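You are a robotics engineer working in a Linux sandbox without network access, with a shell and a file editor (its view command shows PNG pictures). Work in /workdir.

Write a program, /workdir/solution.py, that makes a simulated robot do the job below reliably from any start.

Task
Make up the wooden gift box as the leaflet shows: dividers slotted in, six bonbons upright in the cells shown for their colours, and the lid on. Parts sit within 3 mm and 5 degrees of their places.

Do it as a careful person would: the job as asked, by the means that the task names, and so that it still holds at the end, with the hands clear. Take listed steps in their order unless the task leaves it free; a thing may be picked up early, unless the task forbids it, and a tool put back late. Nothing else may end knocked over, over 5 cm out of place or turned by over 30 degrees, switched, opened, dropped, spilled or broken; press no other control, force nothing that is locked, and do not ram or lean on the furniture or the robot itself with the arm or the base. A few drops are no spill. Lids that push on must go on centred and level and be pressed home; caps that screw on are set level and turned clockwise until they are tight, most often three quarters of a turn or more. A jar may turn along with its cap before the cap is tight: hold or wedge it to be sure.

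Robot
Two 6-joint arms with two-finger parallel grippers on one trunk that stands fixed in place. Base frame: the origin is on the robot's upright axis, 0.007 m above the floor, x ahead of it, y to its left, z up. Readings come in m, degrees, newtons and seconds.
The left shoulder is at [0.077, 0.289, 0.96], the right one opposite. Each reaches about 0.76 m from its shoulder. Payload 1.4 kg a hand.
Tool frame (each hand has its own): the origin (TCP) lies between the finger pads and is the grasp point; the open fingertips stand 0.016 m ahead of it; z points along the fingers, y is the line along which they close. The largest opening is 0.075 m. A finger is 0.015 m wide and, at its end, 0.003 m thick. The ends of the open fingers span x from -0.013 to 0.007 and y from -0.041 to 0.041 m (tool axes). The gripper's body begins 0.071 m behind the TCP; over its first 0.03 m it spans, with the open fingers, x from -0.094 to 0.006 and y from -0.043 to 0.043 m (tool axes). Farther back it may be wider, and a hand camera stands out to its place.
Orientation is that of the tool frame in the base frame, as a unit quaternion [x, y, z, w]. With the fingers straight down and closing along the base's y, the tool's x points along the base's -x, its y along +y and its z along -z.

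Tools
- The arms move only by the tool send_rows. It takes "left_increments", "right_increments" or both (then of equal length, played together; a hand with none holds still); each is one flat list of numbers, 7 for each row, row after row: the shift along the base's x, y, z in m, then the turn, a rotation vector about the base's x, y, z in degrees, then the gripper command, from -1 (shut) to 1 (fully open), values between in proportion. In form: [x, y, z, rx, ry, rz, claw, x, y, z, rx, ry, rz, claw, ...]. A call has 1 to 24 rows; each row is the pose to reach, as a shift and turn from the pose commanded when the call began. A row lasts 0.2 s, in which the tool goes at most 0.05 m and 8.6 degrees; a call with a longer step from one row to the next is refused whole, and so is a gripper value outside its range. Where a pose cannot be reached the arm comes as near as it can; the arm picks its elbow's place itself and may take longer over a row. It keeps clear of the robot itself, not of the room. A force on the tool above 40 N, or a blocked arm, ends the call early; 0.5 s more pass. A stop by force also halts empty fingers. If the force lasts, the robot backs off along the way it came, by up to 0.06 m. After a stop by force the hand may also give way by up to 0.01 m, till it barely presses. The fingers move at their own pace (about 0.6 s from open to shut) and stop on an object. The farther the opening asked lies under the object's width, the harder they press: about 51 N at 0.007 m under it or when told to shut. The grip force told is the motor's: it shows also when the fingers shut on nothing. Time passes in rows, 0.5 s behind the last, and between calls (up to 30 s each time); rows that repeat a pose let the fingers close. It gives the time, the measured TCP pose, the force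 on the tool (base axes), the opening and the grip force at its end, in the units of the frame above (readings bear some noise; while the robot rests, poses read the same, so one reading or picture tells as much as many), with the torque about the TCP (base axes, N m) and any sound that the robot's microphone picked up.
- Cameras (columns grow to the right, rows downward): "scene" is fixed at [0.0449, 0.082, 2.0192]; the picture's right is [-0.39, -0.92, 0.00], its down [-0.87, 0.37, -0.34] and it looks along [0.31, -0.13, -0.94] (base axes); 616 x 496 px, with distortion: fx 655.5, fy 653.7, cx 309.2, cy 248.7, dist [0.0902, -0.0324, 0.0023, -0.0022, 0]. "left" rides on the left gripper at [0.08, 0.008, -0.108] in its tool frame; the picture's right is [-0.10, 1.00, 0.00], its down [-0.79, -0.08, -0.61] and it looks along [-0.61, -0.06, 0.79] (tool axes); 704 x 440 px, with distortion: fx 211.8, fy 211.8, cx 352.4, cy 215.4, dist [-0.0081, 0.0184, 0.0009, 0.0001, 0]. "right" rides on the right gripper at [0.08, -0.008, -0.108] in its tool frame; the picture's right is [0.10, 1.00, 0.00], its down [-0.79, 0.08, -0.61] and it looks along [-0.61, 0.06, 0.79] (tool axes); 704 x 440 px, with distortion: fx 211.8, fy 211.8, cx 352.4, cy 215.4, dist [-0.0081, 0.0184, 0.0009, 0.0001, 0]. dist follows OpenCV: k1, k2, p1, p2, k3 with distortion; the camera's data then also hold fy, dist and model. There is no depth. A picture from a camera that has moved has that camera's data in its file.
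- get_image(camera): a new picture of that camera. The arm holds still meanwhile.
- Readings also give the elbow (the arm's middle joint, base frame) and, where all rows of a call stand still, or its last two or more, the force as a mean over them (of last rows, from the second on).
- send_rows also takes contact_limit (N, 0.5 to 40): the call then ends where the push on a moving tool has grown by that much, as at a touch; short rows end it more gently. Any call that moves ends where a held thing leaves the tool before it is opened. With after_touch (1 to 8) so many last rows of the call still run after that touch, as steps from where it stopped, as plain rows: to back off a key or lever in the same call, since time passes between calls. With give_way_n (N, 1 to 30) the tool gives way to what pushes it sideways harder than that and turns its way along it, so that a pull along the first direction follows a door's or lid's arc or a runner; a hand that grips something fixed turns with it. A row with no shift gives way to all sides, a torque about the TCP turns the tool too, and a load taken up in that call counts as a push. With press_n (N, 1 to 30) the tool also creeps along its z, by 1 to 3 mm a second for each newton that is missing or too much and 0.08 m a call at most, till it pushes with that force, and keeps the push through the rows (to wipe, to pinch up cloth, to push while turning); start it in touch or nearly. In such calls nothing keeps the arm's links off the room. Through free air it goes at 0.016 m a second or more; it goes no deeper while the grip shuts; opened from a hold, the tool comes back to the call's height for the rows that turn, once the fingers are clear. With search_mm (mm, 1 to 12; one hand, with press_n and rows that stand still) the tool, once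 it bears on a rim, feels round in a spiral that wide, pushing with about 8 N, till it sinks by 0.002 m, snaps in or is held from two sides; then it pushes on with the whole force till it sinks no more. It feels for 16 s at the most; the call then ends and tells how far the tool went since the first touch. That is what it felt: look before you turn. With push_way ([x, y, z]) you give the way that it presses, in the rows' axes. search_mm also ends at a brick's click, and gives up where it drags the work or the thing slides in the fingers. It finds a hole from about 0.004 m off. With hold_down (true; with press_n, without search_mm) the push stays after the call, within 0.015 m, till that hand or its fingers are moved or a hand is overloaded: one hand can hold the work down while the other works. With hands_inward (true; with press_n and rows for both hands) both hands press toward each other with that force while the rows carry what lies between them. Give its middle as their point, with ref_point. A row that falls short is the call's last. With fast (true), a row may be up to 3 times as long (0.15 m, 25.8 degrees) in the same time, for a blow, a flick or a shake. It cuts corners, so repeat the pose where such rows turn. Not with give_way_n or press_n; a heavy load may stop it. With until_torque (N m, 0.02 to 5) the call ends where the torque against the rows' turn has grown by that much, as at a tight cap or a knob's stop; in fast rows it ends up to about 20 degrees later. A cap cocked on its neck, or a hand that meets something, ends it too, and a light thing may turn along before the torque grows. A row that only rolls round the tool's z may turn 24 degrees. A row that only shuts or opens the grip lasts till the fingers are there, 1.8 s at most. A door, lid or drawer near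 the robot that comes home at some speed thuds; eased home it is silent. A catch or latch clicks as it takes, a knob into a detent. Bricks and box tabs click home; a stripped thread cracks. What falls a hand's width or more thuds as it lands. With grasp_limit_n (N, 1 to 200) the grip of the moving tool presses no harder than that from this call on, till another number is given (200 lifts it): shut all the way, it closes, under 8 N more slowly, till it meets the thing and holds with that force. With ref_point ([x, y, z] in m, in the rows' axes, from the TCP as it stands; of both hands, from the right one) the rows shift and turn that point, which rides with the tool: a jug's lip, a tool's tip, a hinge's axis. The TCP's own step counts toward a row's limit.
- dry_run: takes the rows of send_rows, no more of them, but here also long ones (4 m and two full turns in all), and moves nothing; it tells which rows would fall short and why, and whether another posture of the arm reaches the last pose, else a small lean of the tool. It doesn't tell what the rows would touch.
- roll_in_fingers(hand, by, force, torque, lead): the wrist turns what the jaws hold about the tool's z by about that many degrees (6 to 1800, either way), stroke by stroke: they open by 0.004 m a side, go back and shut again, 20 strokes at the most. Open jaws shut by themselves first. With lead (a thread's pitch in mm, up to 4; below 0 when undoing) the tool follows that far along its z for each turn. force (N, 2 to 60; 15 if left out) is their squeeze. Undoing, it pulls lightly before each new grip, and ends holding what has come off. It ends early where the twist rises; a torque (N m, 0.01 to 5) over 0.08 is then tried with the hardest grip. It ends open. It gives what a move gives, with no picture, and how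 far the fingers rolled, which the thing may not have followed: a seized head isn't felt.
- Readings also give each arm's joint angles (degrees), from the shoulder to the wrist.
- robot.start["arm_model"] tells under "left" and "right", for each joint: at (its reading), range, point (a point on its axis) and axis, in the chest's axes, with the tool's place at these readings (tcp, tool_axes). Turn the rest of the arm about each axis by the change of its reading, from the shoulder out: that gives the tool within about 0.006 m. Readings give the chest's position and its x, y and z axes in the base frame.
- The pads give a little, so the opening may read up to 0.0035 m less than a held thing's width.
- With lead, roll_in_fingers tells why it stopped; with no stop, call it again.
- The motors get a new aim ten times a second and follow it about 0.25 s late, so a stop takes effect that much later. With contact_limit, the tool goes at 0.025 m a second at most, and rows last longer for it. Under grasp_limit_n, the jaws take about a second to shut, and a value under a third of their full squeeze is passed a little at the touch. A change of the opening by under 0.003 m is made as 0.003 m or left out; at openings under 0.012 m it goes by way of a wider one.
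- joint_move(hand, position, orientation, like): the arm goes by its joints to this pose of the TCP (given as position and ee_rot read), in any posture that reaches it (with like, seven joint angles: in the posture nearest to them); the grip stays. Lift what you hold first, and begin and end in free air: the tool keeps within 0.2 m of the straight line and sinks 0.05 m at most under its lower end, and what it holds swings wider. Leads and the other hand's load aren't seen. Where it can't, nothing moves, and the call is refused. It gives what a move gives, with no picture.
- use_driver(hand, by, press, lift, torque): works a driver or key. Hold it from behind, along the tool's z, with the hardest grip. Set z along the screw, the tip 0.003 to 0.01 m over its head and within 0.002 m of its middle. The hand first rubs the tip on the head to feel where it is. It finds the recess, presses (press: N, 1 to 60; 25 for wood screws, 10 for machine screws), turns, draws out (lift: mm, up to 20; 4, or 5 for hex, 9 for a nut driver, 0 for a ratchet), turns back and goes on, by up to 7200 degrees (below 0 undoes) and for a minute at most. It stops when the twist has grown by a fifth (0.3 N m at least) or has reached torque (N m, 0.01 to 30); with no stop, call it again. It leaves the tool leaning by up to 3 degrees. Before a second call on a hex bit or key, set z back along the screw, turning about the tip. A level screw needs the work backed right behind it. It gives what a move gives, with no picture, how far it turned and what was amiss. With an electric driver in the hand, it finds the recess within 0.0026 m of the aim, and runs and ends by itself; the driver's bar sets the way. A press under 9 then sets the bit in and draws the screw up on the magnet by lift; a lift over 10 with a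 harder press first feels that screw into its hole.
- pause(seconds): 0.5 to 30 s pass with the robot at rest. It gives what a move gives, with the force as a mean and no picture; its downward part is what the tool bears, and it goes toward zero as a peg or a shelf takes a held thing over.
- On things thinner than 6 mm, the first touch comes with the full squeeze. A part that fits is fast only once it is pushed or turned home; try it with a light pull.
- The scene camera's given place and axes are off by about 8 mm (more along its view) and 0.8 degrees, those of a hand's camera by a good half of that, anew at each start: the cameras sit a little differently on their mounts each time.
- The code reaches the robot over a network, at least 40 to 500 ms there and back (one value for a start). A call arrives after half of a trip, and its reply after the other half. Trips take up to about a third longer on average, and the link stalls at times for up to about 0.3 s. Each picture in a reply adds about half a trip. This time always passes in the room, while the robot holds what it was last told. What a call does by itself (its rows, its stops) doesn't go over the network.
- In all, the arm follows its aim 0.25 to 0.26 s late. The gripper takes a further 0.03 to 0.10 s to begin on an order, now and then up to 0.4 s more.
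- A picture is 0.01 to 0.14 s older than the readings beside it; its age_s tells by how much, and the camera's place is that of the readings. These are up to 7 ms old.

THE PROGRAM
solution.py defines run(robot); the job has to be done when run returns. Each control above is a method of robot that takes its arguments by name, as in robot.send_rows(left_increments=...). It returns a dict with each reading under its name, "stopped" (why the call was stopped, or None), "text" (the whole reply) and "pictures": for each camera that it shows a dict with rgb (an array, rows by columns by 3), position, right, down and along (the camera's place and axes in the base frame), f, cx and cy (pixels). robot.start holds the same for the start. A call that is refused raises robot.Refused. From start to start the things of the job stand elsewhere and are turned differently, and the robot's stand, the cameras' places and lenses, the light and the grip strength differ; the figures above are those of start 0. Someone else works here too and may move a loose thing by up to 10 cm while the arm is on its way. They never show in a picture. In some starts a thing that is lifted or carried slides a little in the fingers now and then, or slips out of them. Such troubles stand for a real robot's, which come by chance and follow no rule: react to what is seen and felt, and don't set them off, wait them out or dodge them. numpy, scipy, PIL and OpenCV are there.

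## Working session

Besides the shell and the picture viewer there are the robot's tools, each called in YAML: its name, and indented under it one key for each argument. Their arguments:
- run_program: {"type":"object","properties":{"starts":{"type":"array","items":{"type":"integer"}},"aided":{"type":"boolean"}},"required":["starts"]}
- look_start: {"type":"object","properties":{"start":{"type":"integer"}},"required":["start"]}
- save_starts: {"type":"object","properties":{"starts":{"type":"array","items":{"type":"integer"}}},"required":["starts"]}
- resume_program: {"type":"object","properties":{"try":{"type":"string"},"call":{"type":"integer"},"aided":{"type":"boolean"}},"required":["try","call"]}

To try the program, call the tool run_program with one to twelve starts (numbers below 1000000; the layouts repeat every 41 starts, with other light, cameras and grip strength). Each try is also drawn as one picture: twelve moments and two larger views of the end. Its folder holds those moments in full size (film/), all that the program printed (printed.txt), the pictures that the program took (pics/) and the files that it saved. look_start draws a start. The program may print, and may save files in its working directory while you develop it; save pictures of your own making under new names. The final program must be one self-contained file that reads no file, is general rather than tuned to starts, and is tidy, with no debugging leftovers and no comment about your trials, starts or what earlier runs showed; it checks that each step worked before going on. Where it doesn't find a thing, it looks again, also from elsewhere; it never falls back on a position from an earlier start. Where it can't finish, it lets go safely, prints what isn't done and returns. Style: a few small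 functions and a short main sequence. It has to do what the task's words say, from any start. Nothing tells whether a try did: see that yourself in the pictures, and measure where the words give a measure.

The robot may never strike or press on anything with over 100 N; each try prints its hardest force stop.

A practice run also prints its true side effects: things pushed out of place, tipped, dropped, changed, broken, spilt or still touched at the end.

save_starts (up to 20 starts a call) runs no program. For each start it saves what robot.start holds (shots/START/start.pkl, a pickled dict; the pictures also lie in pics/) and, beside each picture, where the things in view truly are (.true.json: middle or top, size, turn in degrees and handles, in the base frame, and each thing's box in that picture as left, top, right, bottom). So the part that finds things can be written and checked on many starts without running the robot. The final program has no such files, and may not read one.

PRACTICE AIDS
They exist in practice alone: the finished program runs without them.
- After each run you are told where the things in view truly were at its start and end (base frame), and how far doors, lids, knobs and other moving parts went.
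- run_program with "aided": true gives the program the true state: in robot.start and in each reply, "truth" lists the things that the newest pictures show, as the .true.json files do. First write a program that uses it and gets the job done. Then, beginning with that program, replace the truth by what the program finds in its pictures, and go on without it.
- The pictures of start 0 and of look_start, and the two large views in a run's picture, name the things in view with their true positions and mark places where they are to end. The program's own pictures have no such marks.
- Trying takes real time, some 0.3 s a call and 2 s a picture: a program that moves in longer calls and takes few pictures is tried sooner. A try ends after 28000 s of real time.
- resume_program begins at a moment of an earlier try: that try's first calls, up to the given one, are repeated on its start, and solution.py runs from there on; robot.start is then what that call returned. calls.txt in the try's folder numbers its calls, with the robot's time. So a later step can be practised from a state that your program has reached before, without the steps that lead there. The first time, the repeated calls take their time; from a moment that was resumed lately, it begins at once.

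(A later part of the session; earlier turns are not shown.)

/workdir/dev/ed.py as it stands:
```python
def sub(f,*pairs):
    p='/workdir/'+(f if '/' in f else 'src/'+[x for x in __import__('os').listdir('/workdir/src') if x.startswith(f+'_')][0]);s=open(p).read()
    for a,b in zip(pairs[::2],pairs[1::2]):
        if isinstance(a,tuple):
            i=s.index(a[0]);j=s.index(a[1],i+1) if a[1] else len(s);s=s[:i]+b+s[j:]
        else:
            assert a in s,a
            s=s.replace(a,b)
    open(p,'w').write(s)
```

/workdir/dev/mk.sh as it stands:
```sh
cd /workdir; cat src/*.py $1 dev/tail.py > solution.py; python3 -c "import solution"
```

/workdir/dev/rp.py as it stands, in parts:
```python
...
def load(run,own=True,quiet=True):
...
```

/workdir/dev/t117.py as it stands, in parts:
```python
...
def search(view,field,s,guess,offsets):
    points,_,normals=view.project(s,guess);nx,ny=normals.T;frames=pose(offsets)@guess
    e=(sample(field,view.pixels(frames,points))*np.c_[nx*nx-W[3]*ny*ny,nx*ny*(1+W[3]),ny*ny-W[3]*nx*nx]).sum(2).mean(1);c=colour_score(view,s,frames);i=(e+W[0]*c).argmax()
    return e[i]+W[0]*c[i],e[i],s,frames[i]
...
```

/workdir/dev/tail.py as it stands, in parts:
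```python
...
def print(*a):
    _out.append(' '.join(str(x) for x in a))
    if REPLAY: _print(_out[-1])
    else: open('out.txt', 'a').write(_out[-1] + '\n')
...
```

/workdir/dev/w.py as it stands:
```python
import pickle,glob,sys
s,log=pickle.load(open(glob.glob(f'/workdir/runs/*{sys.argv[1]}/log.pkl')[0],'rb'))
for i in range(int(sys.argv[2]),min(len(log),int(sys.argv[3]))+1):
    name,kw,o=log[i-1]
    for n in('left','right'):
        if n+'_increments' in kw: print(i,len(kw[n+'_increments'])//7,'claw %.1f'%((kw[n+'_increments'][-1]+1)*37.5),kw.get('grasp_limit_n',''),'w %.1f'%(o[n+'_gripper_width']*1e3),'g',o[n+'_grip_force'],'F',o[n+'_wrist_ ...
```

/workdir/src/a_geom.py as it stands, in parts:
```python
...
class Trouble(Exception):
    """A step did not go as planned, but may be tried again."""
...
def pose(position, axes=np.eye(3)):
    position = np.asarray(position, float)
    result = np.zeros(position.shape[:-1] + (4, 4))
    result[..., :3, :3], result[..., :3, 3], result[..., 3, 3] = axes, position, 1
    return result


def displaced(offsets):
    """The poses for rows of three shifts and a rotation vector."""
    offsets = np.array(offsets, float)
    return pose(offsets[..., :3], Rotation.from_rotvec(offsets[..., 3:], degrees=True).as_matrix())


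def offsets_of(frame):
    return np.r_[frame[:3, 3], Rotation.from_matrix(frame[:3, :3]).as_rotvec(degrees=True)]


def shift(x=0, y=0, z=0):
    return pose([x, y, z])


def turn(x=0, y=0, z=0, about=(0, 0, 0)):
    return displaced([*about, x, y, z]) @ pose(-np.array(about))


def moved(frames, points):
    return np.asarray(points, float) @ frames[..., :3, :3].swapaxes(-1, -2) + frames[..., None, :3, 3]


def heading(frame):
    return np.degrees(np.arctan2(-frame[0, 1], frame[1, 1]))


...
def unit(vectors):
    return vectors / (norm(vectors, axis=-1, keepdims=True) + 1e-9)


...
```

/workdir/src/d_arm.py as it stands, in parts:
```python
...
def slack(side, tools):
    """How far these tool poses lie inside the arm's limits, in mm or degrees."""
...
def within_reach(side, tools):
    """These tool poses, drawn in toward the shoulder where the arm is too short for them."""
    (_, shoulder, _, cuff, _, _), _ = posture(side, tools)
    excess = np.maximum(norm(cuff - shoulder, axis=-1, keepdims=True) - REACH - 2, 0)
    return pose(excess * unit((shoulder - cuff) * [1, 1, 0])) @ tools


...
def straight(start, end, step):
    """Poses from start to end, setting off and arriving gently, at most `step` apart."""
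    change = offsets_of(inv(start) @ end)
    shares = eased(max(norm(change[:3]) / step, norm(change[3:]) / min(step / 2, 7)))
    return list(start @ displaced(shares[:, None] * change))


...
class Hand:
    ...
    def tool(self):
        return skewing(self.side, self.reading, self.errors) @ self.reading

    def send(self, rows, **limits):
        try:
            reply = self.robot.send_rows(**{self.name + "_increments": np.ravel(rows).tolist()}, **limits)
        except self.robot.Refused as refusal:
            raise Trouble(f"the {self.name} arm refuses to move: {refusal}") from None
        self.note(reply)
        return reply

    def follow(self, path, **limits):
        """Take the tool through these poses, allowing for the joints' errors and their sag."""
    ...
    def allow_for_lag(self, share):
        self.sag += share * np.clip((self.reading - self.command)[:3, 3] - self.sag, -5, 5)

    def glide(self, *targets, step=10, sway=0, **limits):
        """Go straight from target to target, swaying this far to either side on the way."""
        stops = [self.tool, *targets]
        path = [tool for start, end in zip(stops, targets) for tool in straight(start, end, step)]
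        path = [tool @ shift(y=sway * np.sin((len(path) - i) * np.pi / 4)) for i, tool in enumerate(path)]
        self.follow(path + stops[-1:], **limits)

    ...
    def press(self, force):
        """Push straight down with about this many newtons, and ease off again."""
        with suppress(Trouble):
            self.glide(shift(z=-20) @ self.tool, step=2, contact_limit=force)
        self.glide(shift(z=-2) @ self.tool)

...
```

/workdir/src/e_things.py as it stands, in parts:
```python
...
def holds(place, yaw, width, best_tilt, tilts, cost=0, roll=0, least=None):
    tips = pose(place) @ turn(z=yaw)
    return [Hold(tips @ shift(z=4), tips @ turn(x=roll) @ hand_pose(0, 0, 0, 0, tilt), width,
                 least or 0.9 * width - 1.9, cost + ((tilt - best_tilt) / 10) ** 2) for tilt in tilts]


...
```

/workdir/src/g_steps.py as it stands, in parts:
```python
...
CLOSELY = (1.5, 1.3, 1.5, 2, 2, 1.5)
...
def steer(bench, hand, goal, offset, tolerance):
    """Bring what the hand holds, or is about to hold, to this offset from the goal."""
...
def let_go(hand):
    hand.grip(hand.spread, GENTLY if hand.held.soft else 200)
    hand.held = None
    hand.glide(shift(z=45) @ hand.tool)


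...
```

View /workdir/runs/050_start260/film.png

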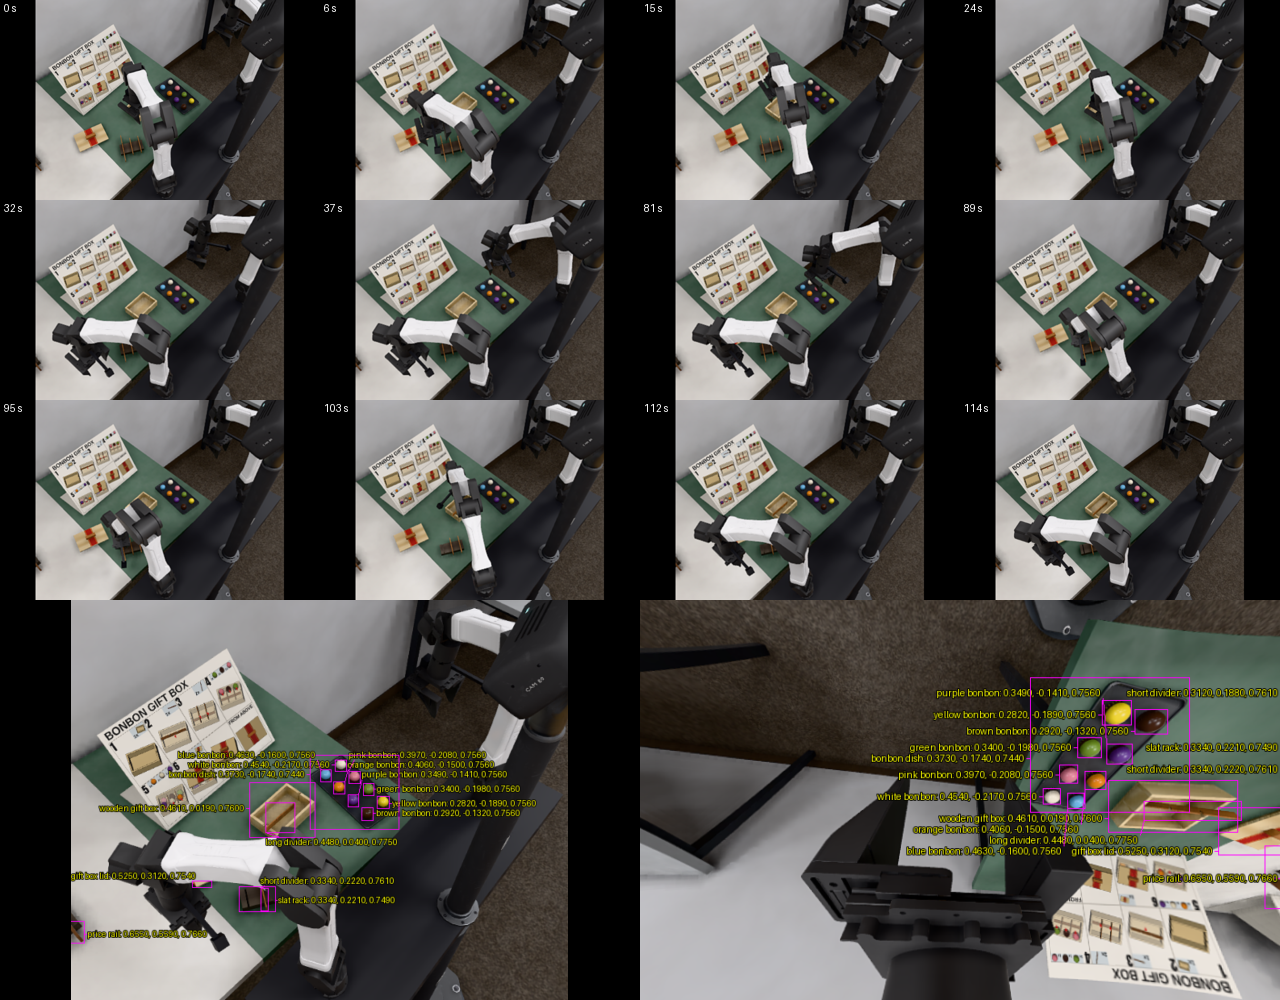

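run_program:
  starts: [259,261,262,263]
  aided: true

```text
start 259: the program ran to its end; ended at 2070 s after 751 calls; force stops 0; side effects: bonbon matcha broken; picture: runs/051_start259/film.png
truly, at the start (base frame, m): wooden gift box middle [0.578, -0.117, 0.768], turned -161.0 degrees; long divider middle [0.501, 0.171, 0.769], turned -1.0 degrees; short divider middle [0.5, 0.131, 0.769], turned -1.0 degrees; short divider middle [0.499, 0.091, 0.769], turned -1.0 degrees; brown bonbon middle [0.389, -0.265, 0.764], turned 91.0 degrees; purple bonbon middle [0.447, -0.264, 0.764], turned 91.0 degrees; green bonbon middle [0.448, -0.322, 0.764], turned 91.0 degrees; orange bonbon middle [0.505, -0.263, 0.764], turned 91.0 degrees; pink bonbon middle [0.506, -0.321, 0.764], turned 91.0 degrees; white bonbon middle [0.564, -0.32, 0.764], turned 91.0 degrees; gift box lid middle [0.638, 0.058, 0.762], turned -100.0 degrees; yellow bonbon middle [0.39, -0.323, 0.764], turned 91.0 degrees; bonbon dish middle [0.477, -0.292, 0.752], turned -89.0 degrees; blue bonbon middle [0.563, -0.262, 0.764], turned 91.0 degrees; slat rack middle [0.5, 0.131, 0.757], turned -91.0 degrees
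truly, at the end (base frame, m): wooden gift box middle [0.455, -0.014, 0.768], turned -104.0 degrees; gift box lid middle [0.456, -0.014, 0.796], turned -104.0 degrees; yellow bonbon middle [0.39, -0.323, 0.764], turned 91.0 degrees; bonbon dish middle [0.477, -0.292, 0.752], turned -89.0 degrees; blue bonbon middle [0.563, -0.262, 0.764], turned 91.0 degrees; slat rack middle [0.5, 0.132, 0.757], turned -91.0 degrees
est drop
Trying again: test drop
Trying again: test drop
Trying again: test drop
END calls 751 pics 223 t 2070.1 cpu 117

start 261: the program ran to its end; ended at 2309 s after 899 calls; force stops 0; side effects: none; picture: runs/051_start261/film.png
truly, at the start (base frame, m): wooden gift box middle [0.451, 0.044, 0.767], turned 47.0 degrees; long divider middle [0.292, 0.233, 0.768], turned 32.0 degrees; short divider middle [0.314, 0.199, 0.768], turned 32.0 degrees; short divider middle [0.335, 0.165, 0.768], turned 32.0 degrees; brown bonbon middle [0.317, -0.152, 0.763], turned 98.0 degrees; purple bonbon middle [0.375, -0.145, 0.763], turned 98.0 degrees; green bonbon middle [0.382, -0.202, 0.763], turned 98.0 degrees; orange bonbon middle [0.432, -0.137, 0.763], turned 98.0 degrees; pink bonbon middle [0.44, -0.195, 0.763], turned 98.0 degrees; white bonbon middle [0.497, -0.187, 0.763], turned 98.0 degrees; gift box lid middle [0.508, 0.297, 0.761], turned -78.0 degrees; slat rack middle [0.314, 0.199, 0.756], turned -58.0 degrees; yellow bonbon middle [0.325, -0.21, 0.763], turned 98.0 degrees; bonbon dish middle [0.407, -0.17, 0.751], turned -82.0 degrees; blue bonbon middle [0.49, -0.129, 0.763], turned 98.0 degrees
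truly, at the end (base frame, m): wooden gift box middle [0.437, 0.047, 0.767], turned 45.0 degrees; gift box lid middle [0.437, 0.046, 0.795], turned 45.0 degrees; yellow bonbon middle [0.325, -0.21, 0.763], turned 98.0 degrees; slat rack middle [0.314, 0.199, 0.756], turned -58.0 degrees; bonbon dish middle [0.407, -0.17, 0.751], turned -82.0 degrees; price rail middle [0.582, 0.626, 0.773], turned 6.0 degrees; blue bonbon middle [0.49, -0.129, 0.763], turned 98.0 degrees; cross brace middle [0.577, 0.671, 0.779], turned 6.0 degrees; header sign middle [0.572, 0.717, 0.792], turned 6.0 degrees; board rack middle [0.572, 0.717, 0.759], turned -84.0 degrees
ded pose is now the measured one
Trying again: test drop
Trying again: test drop
END calls 899 pics 246 t 2308.9 cpu 115

start 262: the program ran to its end; ended at 829 s after 357 calls; force stops 0; side effects: none; picture: runs/051_start262/film.png
truly, at the start (base frame, m): wooden gift box middle [0.322, 0.149, 0.761], turned -138.0 degrees; long divider middle [0.229, 0.348, 0.762], turned 16.0 degrees; short divider middle [0.239, 0.309, 0.762], turned 16.0 degrees; short divider middle [0.25, 0.271, 0.762], turned 16.0 degrees; brown bonbon middle [0.311, -0.008, 0.757], turned 98.0 degrees; purple bonbon middle [0.368, 0.0, 0.757], turned 98.0 degrees; green bonbon middle [0.376, -0.057, 0.757], turned 98.0 degrees; orange bonbon middle [0.426, 0.008, 0.757], turned 98.0 degrees; pink bonbon middle [0.433, -0.05, 0.757], turned 98.0 degrees; white bonbon middle [0.491, -0.042, 0.757], turned 98.0 degrees; gift box lid middle [0.485, 0.333, 0.755], turned -104.0 degrees; slat rack middle [0.239, 0.309, 0.75], turned -74.0 degrees; yellow bonbon middle [0.318, -0.065, 0.757], turned 98.0 degrees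; blue bonbon middle [0.483, 0.015, 0.757], turned 98.0 degrees; gift box leaflet middle [0.704, 0.177, 0.873], turned -86.0 degrees; bonbon dish middle [0.401, -0.025, 0.745], turned -82.0 degrees
truly, at the end (base frame, m): wooden gift box middle [0.308, 0.165, 0.761], turned -143.0 degrees; long divider middle [0.309, 0.165, 0.755], turned 37.0 degrees; short divider middle [0.291, 0.151, 0.755], turned -63.0 degrees; short divider middle [0.327, 0.178, 0.755], turned -43.0 degrees; brown bonbon middle [0.334, 0.149, 0.759], turned -169.0 degrees; purple bonbon middle [0.368, 0.0, 0.757], turned 98.0 degrees; green bonbon middle [0.33, 0.209, 0.758], turned 155.0 degrees; orange bonbon middle [0.426, 0.008, 0.757], turned 98.0 degrees; pink bonbon middle [0.433, -0.05, 0.757], turned 98.0 degrees; white bonbon middle [0.491, -0.042, 0.757], turned 98.0 degrees; gift box lid middle [0.485, 0.333, 0.755], turned -104.0 degrees; bonbon dish middle [0.401, -0.025, 0.745], turned -82.0 degrees; slat rack middle [0.239, 0.309, 0.75], turned -74.0 degrees; yellow bonbon middle [0.318, -0.065, 0.757], turned 98.0 degrees; blue bonbon middle [0.483, 0.015, 0.757], turned 98.0 degrees; gift box leaflet middle [0.704, 0.177, 0.873], turned -86.0 degrees
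n place: brown bonbon, pink bonbon, orange bonbon, white bonbon, purple bonbon, lid
END calls 348 pics 98 t 829.2 cpu 82

start 263: the program ran to its end; ended at 2039 s after 853 calls; force stops 0; side effects: none; picture: runs/051_start263/film.png
truly, at the start (base frame, m): wooden gift box middle [0.434, 0.017, 0.761], turned 86.0 degrees; long divider middle [0.403, 0.206, 0.762], turned -17.0 degrees; short divider middle [0.391, 0.168, 0.762], turned -17.0 degrees; short divider middle [0.379, 0.13, 0.762], turned -17.0 degrees; brown bonbon middle [0.45, -0.184, 0.758], turned 90.0 degrees; purple bonbon middle [0.508, -0.184, 0.758], turned 90.0 degrees; green bonbon middle [0.508, -0.242, 0.758], turned 90.0 degrees; orange bonbon middle [0.566, -0.184, 0.758], turned 90.0 degrees; pink bonbon middle [0.566, -0.242, 0.758], turned 90.0 degrees; white bonbon middle [0.624, -0.242, 0.758], turned 90.0 degrees; gift box lid middle [0.6, 0.214, 0.756], turned 174.0 degrees; yellow bonbon middle [0.45, -0.242, 0.758], turned 90.0 degrees; slat rack middle [0.391, 0.168, 0.75], turned -107.0 degrees; bonbon dish middle [0.537, -0.213, 0.745], turned -90.0 degrees
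truly, at the end (base frame, m): wooden gift box middle [0.421, 0.027, 0.761], turned 85.0 degrees; gift box lid middle [0.421, 0.027, 0.789], turned 86.0 degrees; yellow bonbon middle [0.45, -0.243, 0.758], turned 90.0 degrees; slat rack middle [0.391, 0.17, 0.75], turned -107.0 degrees; bonbon dish middle [0.537, -0.214, 0.745], turned -90.0 degrees; blue bonbon middle [0.628, -0.185, 0.758], turned 88.0 degrees

Trying again: test drop
Trying again: the fingers have missed the tipped bonbon
END calls 853 pics 246 t 2038.5 cpu 128
```

```bash
cd /workdir; dev/d 051_start262 | cut -c1-110; dev/d 051_start259 | head -14 | cut -c1-100; dev/d 051 | grep "^!\|^==" | cut -c1-70
```

```text
== 051_start262
 DROP green 0.44
 SEEK #140 gr 339 63 ti 340 101 9 1.25 t146 T 351 97 753 180
 CARRY tipped 340 101 9 422 99 59
 PICK #140 tipped right at 340 101 738. tilt 8 yaw 100 to yaw 133 roll -8
! hand does not come into line with the tipped
 SEEK #153 gr 339 94 ti 338 101 15 1.25 t146 T 351 97 753 180
 CARRY tipped 338 101 15 422 99 59
 PICK #153 tipped right at 338 101 737 tilt 8 yaw 106 to yaw 133 roll -8
! hand does not come into line with the tipped
 SEEK #167 gr 340 98 ti 339 101 9 1.26 t146 T 351 97 753 180
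 CARRY tipped 339 101 9 422 99 59
 PICK #167 tipped right at 339 101 737 tilt 8 yaw 100 to yaw 133 roll -8
! hand does not come into line with the tipped
 SEEK #181 gr 340 98 ti 339 101 15 1.24 t146 T 351 97 753 180
 CARRY tipped 339 101 15 422 99 59
 PICK #181 tipped right at 339 101 735 tilt 8 yaw 106 to yaw 133 roll -8
 PICK #206 tipped left at 420 105 735 tilt -38 yaw -120 to yaw -137 roll 0
! tipped is not where it was
 SEEK #220 gr 418 110 ti 413 98 -130 1.30 t146 T 428 96 753 180
 CARRY tipped 413 98 -130 364 344 -135
 PICK #220 tipped left at 413 98 732 tilt -10 yaw 50 to yaw -137 roll 0
 PICK #237 tipped left at 365. 342 735 tilt -38 yaw 45 to yaw -137 roll 0
 SEEK #261 gr 363 345 ti 380 347 -146 1.08 t88 T 399 341 755 88
 PICK #261 tipped left at 380 347 736 tilt -38 yaw 34 to yaw -137 roll 0
 SEEK #280 gr 383 351 gr 398 360 66 1.24 t0 T 417 353 753 0
 PICK #280 green left at 398 360 737 tilt 15 yaw 6 to yaw 43 roll 8
 PICK #319 brown left at 302 -3 734 tilt 10 yaw 0 to yaw -52 roll 0
 DROP brown 0.82
 #339 reach the arm would meet the robots body; short by 0.002 m and 7 degrees" "left joints allow a
! left arm refuses to move: row 2 steps farther than a row can; nothing moved
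 #340 reach the arm would meet the robots body; short by 0.001 m and 3 degrees" "left joints allow a
 #341 reach the arm would meet the robots body; short by 0.003 m and 5 degrees" "left joints allow a
 SEEK #342 br 287 144 ti 315 141 -52 boxed 0.95 t111 T 334 149 759 146
 CARRY tipped 315 141 -52 230 -45 -90
 PICK #342 tipped right at 315 141 742 tilt -20 yaw 128 to yaw -142 roll 0
 #344 reach the arm would meet the robots body; short by 0.008 m and 0 degrees" "left joints allow a
! right arm refuses to move: row 1 steps farther than a row can; nothing moved
! right arm refuses to move: row 1 steps farther than a row can; nothing moved
! right arm refuses to move: row 1 steps farther than a row can; nothing moved
! right arm refuses to move: row 1 steps farther than a row can; nothing moved
! right arm refuses to move: row 1 steps farther than a row can; nothing moved
! right arm refuses to move: row 1 steps farther than a row can; nothing moved
! right arm refuses to move: row 1 steps farther than a row can; nothing moved
Stopping as a step went wrong too often. Not in place: brown pink bonbon orange bonbon white bonbon 
 #348 reach the arm would meet the other arm; short by 0.012 m and 0 degrees "left joints allow a tu
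END calls 348 pics 98 t 829 cpu 82
== 051_start259
 DROP green 0.35
 SEEK #159 gr 432 -208 ti 450 -240 27 0.86 t146 T 458 -239 769 125
 CARRY tipped 450 -240 27 332 39 59
 PICK #159 tipped right at 450 -240 743 tilt 10 yaw 28 to yaw 75 roll 0
 PICK #181 tipped left at 326 46 746 tilt -38 yaw -120 to yaw -105 roll 0
! tipped is not where it was
 SEEK #191 gr 326 46 ti 319 46 -30 0.92 t88 T 331 47 762 84
 CARRY tipped 319 46 -30 329 -136 -105
 PICK #191 tipped right at 319 46 751 tilt -10 yaw 150 to yaw -105 roll 0
 PICK #214 tipped right at 328 -134 749 tilt -38 yaw 75 to yaw -105 roll 0
 SEEK #230 gr 329 -130 gr 331 -130 82 1.22 t0 T 339 -124 759 3
 PICK #230 green right at 331. -130 747 tilt 15 yaw 7 to yaw 75 roll 8
 PICK #284 brown right at 377 -272 749 tilt 15 yaw -2 to yaw -15 roll 0
== 051_start259
! tipped is not where it was
== 051_start261
! left hand was stopped: stopped in row 23 left hand: the held thing l
! fingers have missed the tipped
! fingers do not get down to the pink
! fingers do not get down to the pink
! right hand was stopped: stopped in row 10 right hand: the held thing
== 051_start262
! hand does not come into line with the tipped
! hand does not come into line with the tipped
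! hand does not come into line with the tipped
! tipped is not where it was
! left arm refuses to move: row 2 steps farther than a row can; nothin
! right arm refuses to move: row 1 steps farther than a row can; nothi
! right arm refuses to move: row 1 steps farther than a row can; nothi
! right arm refuses to move: row 1 steps farther than a row can; nothi
! right arm refuses to move: row 1 steps farther than a row can; nothi
! right arm refuses to move: row 1 steps farther than a row can; nothi
! right arm refuses to move: row 1 steps farther than a row can; nothi
! right arm refuses to move: row 1 steps farther than a row can; nothi
== 051_start263
! fingers have missed the tipped
```

```bash
cd /workdir; python3 dev/w.py 051_start259 160 185; python3 dev/w.py 051_start262 337 348;  sed -n '/#140/,/#153/p' runs/051_start262/out.txt | cut -c1-110; sed -n '/#159/,/#191/p' runs/051_start259/out.txt | cut -c1-110; grep "#344" runs/051_start262/out.txt
```

```text
160 3 claw 47.0 200 w 46.9 g 0.1 F [-1.0, 0.0, -0.3] z 817.6
161 22 claw 47.0  w 46.9 g 0.0 F [0.0, -0.6, 0.4] z 794.2
163 3 claw 47.0  w 46.9 g 0.0 F [1.9, 0.8, -1.5] z 798.0
164 16 claw 47.0  w 46.9 g 0.0 F [-1.9, -0.5, 0.4] z 776.8
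166 11 claw 47.0  w 46.9 g 0.0 F [-3.3, -0.4, 1.3] z 775.7
168 12 claw 47.0  w 46.9 g 0.0 F [-0.1, 0.5, 1.3] z 777.8
170 12 claw 47.0  w 46.9 g 0.0 F [-0.4, -0.1, 0.3] z 778.7
172 3 claw 31.2 200 w 30.9 g 0.8 F [2.2, 0.1, 0.7] z 777.8
173 3 claw 0.0 1 w 30.9 g 0.6 F [1.9, 1.0, 1.5] z 777.8
174 7 claw 0.0  w 30.9 g 0.4 F [1.9, 0.2, -0.7] z 791.3
175 13 claw 0.0  w 30.9 g 0.6 F [-2.9, -1.8, 0.3] z 821.9
176 13 claw 0.0  w 30.9 g 0.2 F [0.4, -0.2, 1.1] z 783.8
178 11 claw 0.0  w 26.2 g 15.4 F [-0.8, 0.3, 1.9] z 768.1
179 3 claw 47.0 1 w 47.3 g 0.1 F [1.5, 0.0, 0.4] z 768.0
180 10 claw 47.0  w 47.3 g 0.0 F [1.5, 1.2, -0.8] z 809.8
182 3 claw 44.4 200 w 43.9 g 0.0 F [0.9, 1.5, 0.4] z 944.7
183 15 claw 47.0  w 47.3 g 0.1 F [2.3, 1.6, 0.3] z 895.3
184 14 claw 47.0  w 47.3 g 0.1 F [-1.6, 1.1, -0.1] z 945.4
185 22 claw 44.4  w 43.9 g 0.1 F [-1.1, -0.2, 0.3] z 873.9
337 3 claw 0.0 1 w 0.0 g 42.1 F [0.3, -0.3, -1.0] z 822.3
338 18 claw 0.0  w 0.0 g 42.2 F [0.3, 0.4, -2.6] z 825.3
339 18 claw 0.0  w 0.0 g 42.5 F [0.3, 0.7, -0.9] z 825.9
340 21 claw 0.0  w 0.0 g 42.4 F [-0.3, 1.4, -0.6] z 825.2
341 20 claw 0.0  w 0.0 g 41.5 F [0.2, 0.9, -0.6] z 825.2
343 3 claw 31.2 200 w 30.9 g 0.1 F [0.3, -0.9, 0.0] z 951.0
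344 24 claw 0.0  w 0.0 g 42.1 F [-0.1, 0.1, -2.0] z 828.4
345 20 claw 31.2  w 30.9 g 0.2 F [-2.4, -0.8, -0.1] z 876.0
346 19 claw 31.2  w 30.9 g 0.2 F [13.7, -27.4, 13.6] z 822.7
348 23 claw 0.0  w 0.0 g 42.3 F [6.6, 16.5, -19.9] z 820.6
 SEEK #140 gr [339  63] ('ti', [340, 101, 9], '') 1.25 t146 ('T', [351, 97, 753], 180)
 CARRY tipped bonbon [340 101   9] [422  99  59]
 PICK #140 tipped bonbon right at [340.1 101.8 738. ] tilt 8 yaw 100 to yaw 133 roll -8
  #145 tipped bonbon [-0.7 -0.7 29.9 -0.2 -0.2 -0.6] q 0.91 F [0 2 4] z 4.1
  #148 tipped bonbon [ 0.9  1.2 27.8 -0.9  0.4 -0.5] q 0.92 F [-3 -3 31] z -5.3
Trying again: the hand does not come into line with the tipped bonbon
 BACK #148
 SEEK #153 gr [339  94] ('ti', [338, 101, 15], '') 1.25 t146 ('T', [351, 97, 753], 180)
 SEEK #159 gr [ 432 -208] ('ti', [450, -240, 27], '') 0.86 t146 ('T', [458, -239, 769], 125)
 CARRY tipped bonbon [ 450 -240   27] [332  39  59]
 PICK #159 tipped bonbon right at [ 450.8 -240.8  743.5] tilt 10 yaw 28 to yaw 75 roll 0
  #162 tipped bonbon [-0.5  1.5 18.9 -0.3  0.2  0.1] q 0.60 F [ 0 -1  0] z 2.9
  #165 tipped bonbon [ 2.9  0.3 -1.1 -0.2  0.3 -0.1] q 0.69 F [-2  0  0] z 5.6
  #167 tipped bonbon [ 2.2  0.3 -3.3 -0.2  0.4 -0.2] q 0.67 F [-3  0  1] z 6.7
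  #169 tipped bonbon [ 4.3 -0.7 -2.4 -0.2  0.4 -0.2] q 0.72 F [0 0 1] z 7.9
  #171 tipped bonbon [ 1.6 -0.4 -3.5 -0.2  0.4 -0.2] q 0.69 F [0 0 0] z 9.9
  #181 tipped bonbon [-2.1 -9.7 40.2 -0.   0.1  0. ] q 0.70 F [ 2  1 -1] z 0.1
 PICK #181 tipped bonbon left at [326.6  46.8 746.3] tilt -38 yaw -120 to yaw -105 roll 0
Trying again: the tipped bonbon is not where it was
 BACK #187
 SEEK #191 gr [326  46] ('ti', [319, 46, -30], '') 0.92 t88 ('T', [331, 47, 762], 84)
   #344 TEXT ["left hand out of reach, approached as far as the arm can: row 2 (row 2: the arm would meet the robot's body; short by 0.008 m and 0.0 degrees)", "left joints allow a turn about the tool's z of: [120.0, 0.0]"]
```

```bash
cd /workdir/dev; cat > t122.py <<'EOF'
from u import *
import re
for f in sorted(glob.glob('../runs/0[45]*/log.pkl')):
    st,L=pickle.load(open(f,'rb'));prev=st;o=[]
    for i,(nm,kw,r) in enumerate(L):
        if nm!='send_rows': continue
        if 'out of reach' in r['text']:
            h='left' if 'left_increments' in kw else 'right';rows=np.array(kw[h+'_increments']).reshape(-1,7)
            sh=norm(np.array(prev[h+'_position'])+rows[-1,:3]-r[h+'_position'])*1e3
            m=re.search(r'arm can: (.*?) \(row \d+: (.*?);',r['text'])
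            T=pose(np.array(r[h+'_position'])*1e3,Rotation.from_quat(r[h+'_ee_rot']).as_matrix())
            o.append('#%d %s/%d %s sh%.0f %s y%.0f sl%.0f'%(i+1,m[1][4:][-6:],len(rows),m[2][-5:],sh,moved(T,[(80,0,-108)])[0].astype(int),heading(T),slack(1 if h=='left' else -1,T)))
        prev=r
    if o: print(f[8:-8],'; '.join(o[:5]),len(o))
EOF
timeout 300 python3 t122.py
```

```text
044_start217 #64 9/21 lder) sh47 [282 337 923] y-133 sl-5; #65 10/17 lder) sh18 [281 323 919] y-138 sl-5; #67 4/11 lder) sh31 [282 319 917] y-139 sl-6; #68 7/14 lder) sh15 [282 312 915] y-141 sl-5; #70 4/11 lder) sh25 [282 312 915] y-141 sl-5 12
046_start238 #251 16/23  body sh14 [189 175 842] y-23 sl4; #252 2/17  body sh24 [189 175 842] y-23 sl4; #253 3/17  body sh25 [189 175 842] y-23 sl4; #254 3/17  body sh25 [189 175 842] y-23 sl4; #255 3/17  body sh25 [189 175 842] y-23 sl4 2490
048_start243 #190 18/18 lder) sh3 [333   5 944] y-93 sl-2 1
050_start258 #672 2/10  body sh46 [264  92 857] y-108 sl65; #675 2/20  body sh34 [263  91 857] y-108 sl65; #683 19/19  body sh3 [255  86 884] y-108 sl56; #684 2/19  body sh20 [255  86 884] y-108 sl56; #701 2/18  body sh17 [265  76 891] y-113 sl51 5
051_start262 #339 3/18  body sh30 [187 227 847] y-30 sl2; #340 6/21  body sh21 [187 226 847] y-29 sl2; #341 1/20  body sh42 [187 226 847] y-29 sl2; #344 2/24  body sh288 [187 225 850] y-29 sl2; #348 2/23 r arm sh287 [179 237 850] y-23 sl-5 5
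```

```bash
cd /workdir/dev; cat > /tmp/e.py <<'EOF'
from ed import sub
sub('d','ahead - 185','ahead - 192',('        aims, shortfall = within_reach','    def allow_for_lag'),'''        aims = list(in_rows(self.command, within_reach(self.side, pose(-self.sag) @ aims)))
        for some in np.array_split(aims, (len(aims) + 23) // 24):
            turns = Rotation.from_matrix((some @ inv(self.command))[:, :3, :3]).as_rotvec(degrees=True)
            rows = np.c_[(some - self.command)[:, :3, 3] / 1000, turns, [self.claw] * len(some)]
            reply = self.send(rows, **limits)
            self.command = self.reading
            if reply["stopped"]:
                raise Trouble(f"the {self.name} hand was stopped: {reply['stopped']}")
            if "out of reach" in reply["text"]:
                return
            self.command = some[-1]

''',('        start, end = (shift(z=max(0, height','    def grip'),'''        for _ in range(3):
            start, end = (shift(z=max(0, height - p[2, 3])) @ p for p in (self.tool, target))
            self.follow(straight(self.tool, start, 15) + swing(self.side, start, end)
                        + straight(end, target, 15) + [target])
            if norm((self.tool - target)[:3, 3]) < 50:
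                self.allow_for_lag(0.4)
                return
            to_easy_reach = unit([380, 200 * self.side] - self.tool[:2, 3])
            self.glide(shift(*30 * to_easy_reach) @ self.tool)
        raise Trouble(f"the {self.name} hand does not get where it should")

''','''def swing(side''','''def in_rows(start, path):
    """The path's poses, with more between any that lie too far apart for one row."""
    for end in path:
        change = offsets_of(inv(start) @ end)
        count = int(max(norm(change[:3]) / 49, norm(change[3:]) / 8.5)) + 1
        yield from start @ displaced(np.linspace(0, change, count + 1)[1:])
        start = end


def swing(side''')
sub('h',('    any_way = ','    for y, row'),'''    any_way = [hold for roll, yaw in product((-8, 0, 8), range(0, 360, 30))
               for hold in holds((0, 0, 9), yaw, 31, 13, range(10, 41, 10),
                                 {180: 0, 90: 1, 270: 1, 0: 3}.get(yaw, 5), roll, least=21)]
''')
EOF
PYTHONPATH=. python3 /tmp/e.py; cd ..; cat > dev/x8.py <<'EOF'


_cl, _seen = check_lid, []
def check_lid(bench, lid, view, seat):
    r = _cl(bench, lid, view, seat); _seen.append(r)
    return 5 if len(_seen) < 3 and r is not None else r
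_il = insert_lid
def insert_lid(bench, hand, seat):
    if len(_seen) != 1: return _il(bench, hand, seat)
    steer(bench, hand, bench.box, shift(3, 3, 11) @ seat @ turn(z=3), CLOSELY)
    hand.press(8); let_go(hand)
def fill(bench, parts): pass
EOF
sh dev/mk.sh dev/x8.py
```

```text
(no output)
```

run_program:
  starts: [264,265,266]
  aided: true

```text
start 264: the program ran to its end; ended at 284 s after 116 calls; force stops 0; side effects: none; picture: runs/052_start264/film.png
truly, at the start (base frame, m): wooden gift box middle [0.614, 0.002, 0.751], turned 139.0 degrees; long divider middle [0.415, 0.164, 0.752], turned -22.0 degrees; short divider middle [0.4, 0.127, 0.752], turned -22.0 degrees; short divider middle [0.385, 0.09, 0.752], turned -22.0 degrees; brown bonbon middle [0.44, -0.157, 0.747], turned 92.0 degrees; purple bonbon middle [0.498, -0.155, 0.747], turned 92.0 degrees; green bonbon middle [0.499, -0.213, 0.747], turned 92.0 degrees; orange bonbon middle [0.556, -0.153, 0.747], turned 92.0 degrees; pink bonbon middle [0.557, -0.211, 0.747], turned 92.0 degrees; white bonbon middle [0.615, -0.209, 0.747], turned 92.0 degrees; gift box lid middle [0.564, 0.214, 0.745], turned 71.0 degrees; yellow bonbon middle [0.441, -0.215, 0.747], turned 92.0 degrees; slat rack middle [0.4, 0.127, 0.74], turned -112.0 degrees; bonbon dish middle [0.527, -0.183, 0.735], turned -88.0 degrees; blue bonbon middle [0.614, -0.151, 0.747], turned 92.0 degrees
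truly, at the end (base frame, m): wooden gift box middle [0.452, -0.021, 0.751], turned -179.0 degrees; long divider middle [0.415, 0.164, 0.752], turned -22.0 degrees; short divider middle [0.4, 0.127, 0.752], turned -22.0 degrees; short divider middle [0.385, 0.09, 0.752], turned -22.0 degrees; brown bonbon middle [0.44, -0.157, 0.747], turned 92.0 degrees; purple bonbon middle [0.498, -0.155, 0.747], turned 92.0 degrees; green bonbon middle [0.499, -0.213, 0.747], turned 92.0 degrees; orange bonbon middle [0.556, -0.153, 0.747], turned 92.0 degrees; pink bonbon middle [0.557, -0.211, 0.747], turned 92.0 degrees; white bonbon middle [0.615, -0.209, 0.747], turned 92.0 degrees; gift box lid middle [0.452, -0.021, 0.779], turned 1.0 degrees; yellow bonbon middle [0.441, -0.215, 0.747], turned 92.0 degrees; bonbon dish middle [0.527, -0.183, 0.735], turned -88.0 degrees; slat rack middle [0.4, 0.127, 0.74], turned -112.0 degrees; price rail middle [0.638, 0.6, 0.757], turned 6.0 degrees; blue bonbon middle [0.614, -0.151, 0.747], turned 92.0 degrees
END calls 116 pics 37 t 283.6 cpu 80

start 265: the program ran to its end; ended at 324 s after 136 calls; force stops 0; side effects: none; picture: runs/052_start265/film.png
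truly, at the start (base frame, m): wooden gift box middle [0.491, 0.077, 0.762], turned 168.0 degrees; long divider middle [0.432, 0.345, 0.763], turned 16.0 degrees; short divider middle [0.443, 0.307, 0.763], turned 16.0 degrees; short divider middle [0.454, 0.268, 0.763], turned 16.0 degrees; brown bonbon middle [0.43, -0.052, 0.759], turned 89.0 degrees; purple bonbon middle [0.488, -0.053, 0.759], turned 89.0 degrees; green bonbon middle [0.487, -0.111, 0.759], turned 89.0 degrees; orange bonbon middle [0.546, -0.054, 0.759], turned 89.0 degrees; pink bonbon middle [0.545, -0.112, 0.759], turned 89.0 degrees; white bonbon middle [0.603, -0.114, 0.759], turned 89.0 degrees; gift box lid middle [0.603, 0.3, 0.757], turned -128.0 degrees; slat rack middle [0.443, 0.307, 0.751], turned -74.0 degrees; yellow bonbon middle [0.429, -0.11, 0.759], turned 89.0 degrees; bonbon dish middle [0.517, -0.083, 0.746], turned -91.0 degrees; blue bonbon middle [0.604, -0.056, 0.759], turned 89.0 degrees
truly, at the end (base frame, m): wooden gift box middle [0.49, 0.067, 0.762], turned 167.0 degrees; long divider middle [0.432, 0.345, 0.763], turned 16.0 degrees; short divider middle [0.443, 0.307, 0.763], turned 16.0 degrees; short divider middle [0.454, 0.268, 0.763], turned 16.0 degrees; brown bonbon middle [0.43, -0.052, 0.759], turned 89.0 degrees; purple bonbon middle [0.488, -0.053, 0.759], turned 89.0 degrees; green bonbon middle [0.487, -0.111, 0.759], turned 89.0 degrees; orange bonbon middle [0.546, -0.054, 0.759], turned 89.0 degrees; pink bonbon middle [0.545, -0.112, 0.759], turned 89.0 degrees; white bonbon middle [0.603, -0.114, 0.759], turned 89.0 degrees; gift box lid middle [0.491, 0.066, 0.79], turned 167.0 degrees; slat rack middle [0.443, 0.307, 0.751], turned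 -74.0 degrees; yellow bonbon middle [0.429, -0.11, 0.759], turned 89.0 degrees
he commanded pose is now the measured one
Trying again: the lid is not where it was
END calls 136 pics 47 t 323.8 cpu 68

start 266: the program ran to its end; ended at 219 s after 95 calls; force stops 0; side effects: none; picture: runs/052_start266/film.png
truly, at the start (base frame, m): wooden gift box middle [0.475, 0.004, 0.762], turned 104.0 degrees; long divider middle [0.372, 0.235, 0.763], turned -3.0 degrees; short divider middle [0.37, 0.195, 0.763], turned -3.0 degrees; short divider middle [0.368, 0.155, 0.763], turned -3.0 degrees; brown bonbon middle [0.289, -0.163, 0.759], turned 98.0 degrees; purple bonbon middle [0.347, -0.155, 0.759], turned 98.0 degrees; green bonbon middle [0.355, -0.212, 0.759], turned 98.0 degrees; orange bonbon middle [0.404, -0.147, 0.759], turned 98.0 degrees; pink bonbon middle [0.412, -0.204, 0.759], turned 98.0 degrees; white bonbon middle [0.47, -0.196, 0.759], turned 98.0 degrees; gift box lid middle [0.512, 0.187, 0.756], turned -100.0 degrees; yellow bonbon middle [0.297, -0.22, 0.759], turned 98.0 degrees; bonbon dish middle [0.379, -0.18, 0.746], turned -82.0 degrees; blue bonbon middle [0.461, -0.139, 0.759], turned 98.0 degrees; slat rack middle [0.37, 0.195, 0.751], turned -93.0 degrees
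truly, at the end (base frame, m): wooden gift box middle [0.474, 0.002, 0.762], turned 104.0 degrees; long divider middle [0.372, 0.235, 0.763], turned -3.0 degrees; short divider middle [0.37, 0.195, 0.763], turned -3.0 degrees; short divider middle [0.368, 0.155, 0.763], turned -3.0 degrees; brown bonbon middle [0.289, -0.163, 0.759], turned 98.0 degrees; purple bonbon middle [0.347, -0.155, 0.759], turned 98.0 degrees; green bonbon middle [0.355, -0.212, 0.759], turned 98.0 degrees; orange bonbon middle [0.404, -0.147, 0.759], turned 98.0 degrees; pink bonbon middle [0.412, -0.204, 0.759], turned 98.0 degrees; white bonbon middle [0.47, -0.196, 0.759], turned 98.0 degrees; gift box lid middle [0.475, 0.001, 0.79], turned -76.0 degrees; yellow bonbon middle [0.297, -0.22, 0.759], turned 98.0 degrees; slat rack middle [0.37, 0.195, 0.751], turned -93.0 degrees; bonbon dish middle [0.379, -0.18, 0.746], turned -82.0 degrees; blue bonbon middle [0.461, -0.139, 0.759], turned 98.0 degrees; price rail middle [0.656, 0.547, 0.768], turned -4.0 degrees
END calls 95 pics 30 t 219.3 cpu 74
```

```bash
cd /workdir; grep -h "SEAT\|Trying\|PICK.*lid" runs/052*/out.txt | cut -c1-125; sed -n '/held thing left/,$p' runs/052_start265/out.txt | head -12 | cut -c1-130
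```

```text
 PICK #42 lid left at [574.7 199.2 726.6] tilt 0 yaw -20 to yaw -90 roll 0
 SEAT #68 lid 5.0 [-4.8 -1.   0.3 -0.  -0.1 -0. ] T[-1.   1.   0.5] 0 0.90
 PICK #68 lid right at [456.3 -31.4 765.5] tilt 20 yaw -0 to yaw -0 roll 0
 SEAT #92 lid 5.0 [-4.2 -1.9  5.3 -2.3  2.4  2. ] T[-2.1 -3.   5.5] 3 0.83
 PICK #92 lid right at [454.4 -33.6 768.2] tilt 20 yaw 2 to yaw -1 roll 0
 SEAT #114 lid 0.7 [-0.7 -1.8  0.7  0.1 -0.1 -0.4] T[ 0.  -0.   0.5] 0 0.90
 PICK #21 lid left at [597.5 311.1 727.1] tilt 25 yaw 53 to yaw -11 roll 0
 SEAT #48 lid 5.0 [ 2.9 -3.7  0.3 -0.4  0.  -0.2] T[1.  0.2 0.5] 0 0.86
 PICK #48 lid left at [491.4  85.  762. ] tilt 20 yaw -11 to yaw -11 roll 0
Trying again: the box is not where it was
 SEAT #79 lid 5.0 [ 1.1 -2.9  6.9 -3.1  2.1  3.1] T[-1.3 -3.4  6.5] 4 0.85
 PICK #79 lid left at [490.   81.2 766.9] tilt 20 yaw -8 to yaw -11 roll 0
Trying again: the left hand was stopped: stopped in row 10 (left hand): the held thing left the tool; the commanded pose is n
 PICK #97 lid left at [476.5  88.5 782.6] tilt 20 yaw -11 to yaw -11 roll 0
Trying again: the lid is not where it was
 PICK #110 lid left at [482.4  92.5 771.6] tilt 20 yaw -11 to yaw -11 roll 0
 SEAT #134 lid 0.8 [ 2.9 -7.5  0.8 -0.6 -0.  -0.1] T[ 1.2 -0.7  0.5] 0 0.87
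 PICK #22 lid left at [511.1 182.6 737.7] tilt 20 yaw -100 to yaw -77 roll 0
 SEAT #48 lid 5.0 [-0.2  0.1  0.7 -0.2 -0.3  0.3] T[0.2 1.  0.5] 0 0.91
 PICK #48 lid left at [474.7  -2.  774.6] tilt 20 yaw -77 to yaw -77 roll 0
 SEAT #70 lid 5.0 [-2.7 -0.3  5.2 -2.2  2.4  2.7] T[-0.5 -1.9  5.5] 3 0.87
 PICK #70 lid left at [473.4  -1.1 779. ] tilt 20 yaw -74 to yaw -77 roll 0
 SEAT #92 lid 0.4 [ 0.8 -1.1 -0.2 -0.4 -0.1 -0.2] T[1.2 0.7 0.5] 0 0.92
   #94 TEXT ["left joints allow a turn about the tool's z of: [140.0, -100.0]", 'stopped in row 10 (left hand): the held thing lef
Trying again: the left hand was stopped: stopped in row 10 (left hand): the held thing left the tool; the commanded pose is now th
 BACK #94
 PICK #97 lid left at [476.5  88.5 782.6] tilt 20 yaw -11 to yaw -11 roll 0
Trying again: the lid is not where it was
 BACK #100
 PICK #110 lid left at [482.4  92.5 771.6] tilt 20 yaw -11 to yaw -11 roll 0
  #113 lid [-9.8  8.1 36.8 -0.6  1.5  0.1] q 0.87 F [-3  2 -1] z 33.0
  #116 lid [ 1.2 -0.5  2.5 -0.1  0.6 -0.3] q 0.80 F [-1  0  1] z 32.9
  #118 lid [-0.2  0.4 -1.1  0.   0.2 -0. ] q 0.81 F [1 0 1] z 33.5
  #122 [-0.7  0.4 16.2  0.1  0.2 -0.1] T[-1.2  0.8 16.5] 0 q 0.93 0.80 slid [ 0.5  1.2 -0.1] F-2 w13.2
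  #124 [-0.1 -0.7 22.3  0.1  0.  -0.2] T[-1.  -0.2 22.5] 0 q 0.97 0.81 slid [ 0.5  1.2 -0.1] F0 w13.2
```

```bash
cd /workdir; sh dev/mk.sh; rm -rf tmp/src_053; cp -r src tmp/src_053; df -h /workdir | tail -1
```

```text
/dev/vda        252G   11G   71G  13% /
```

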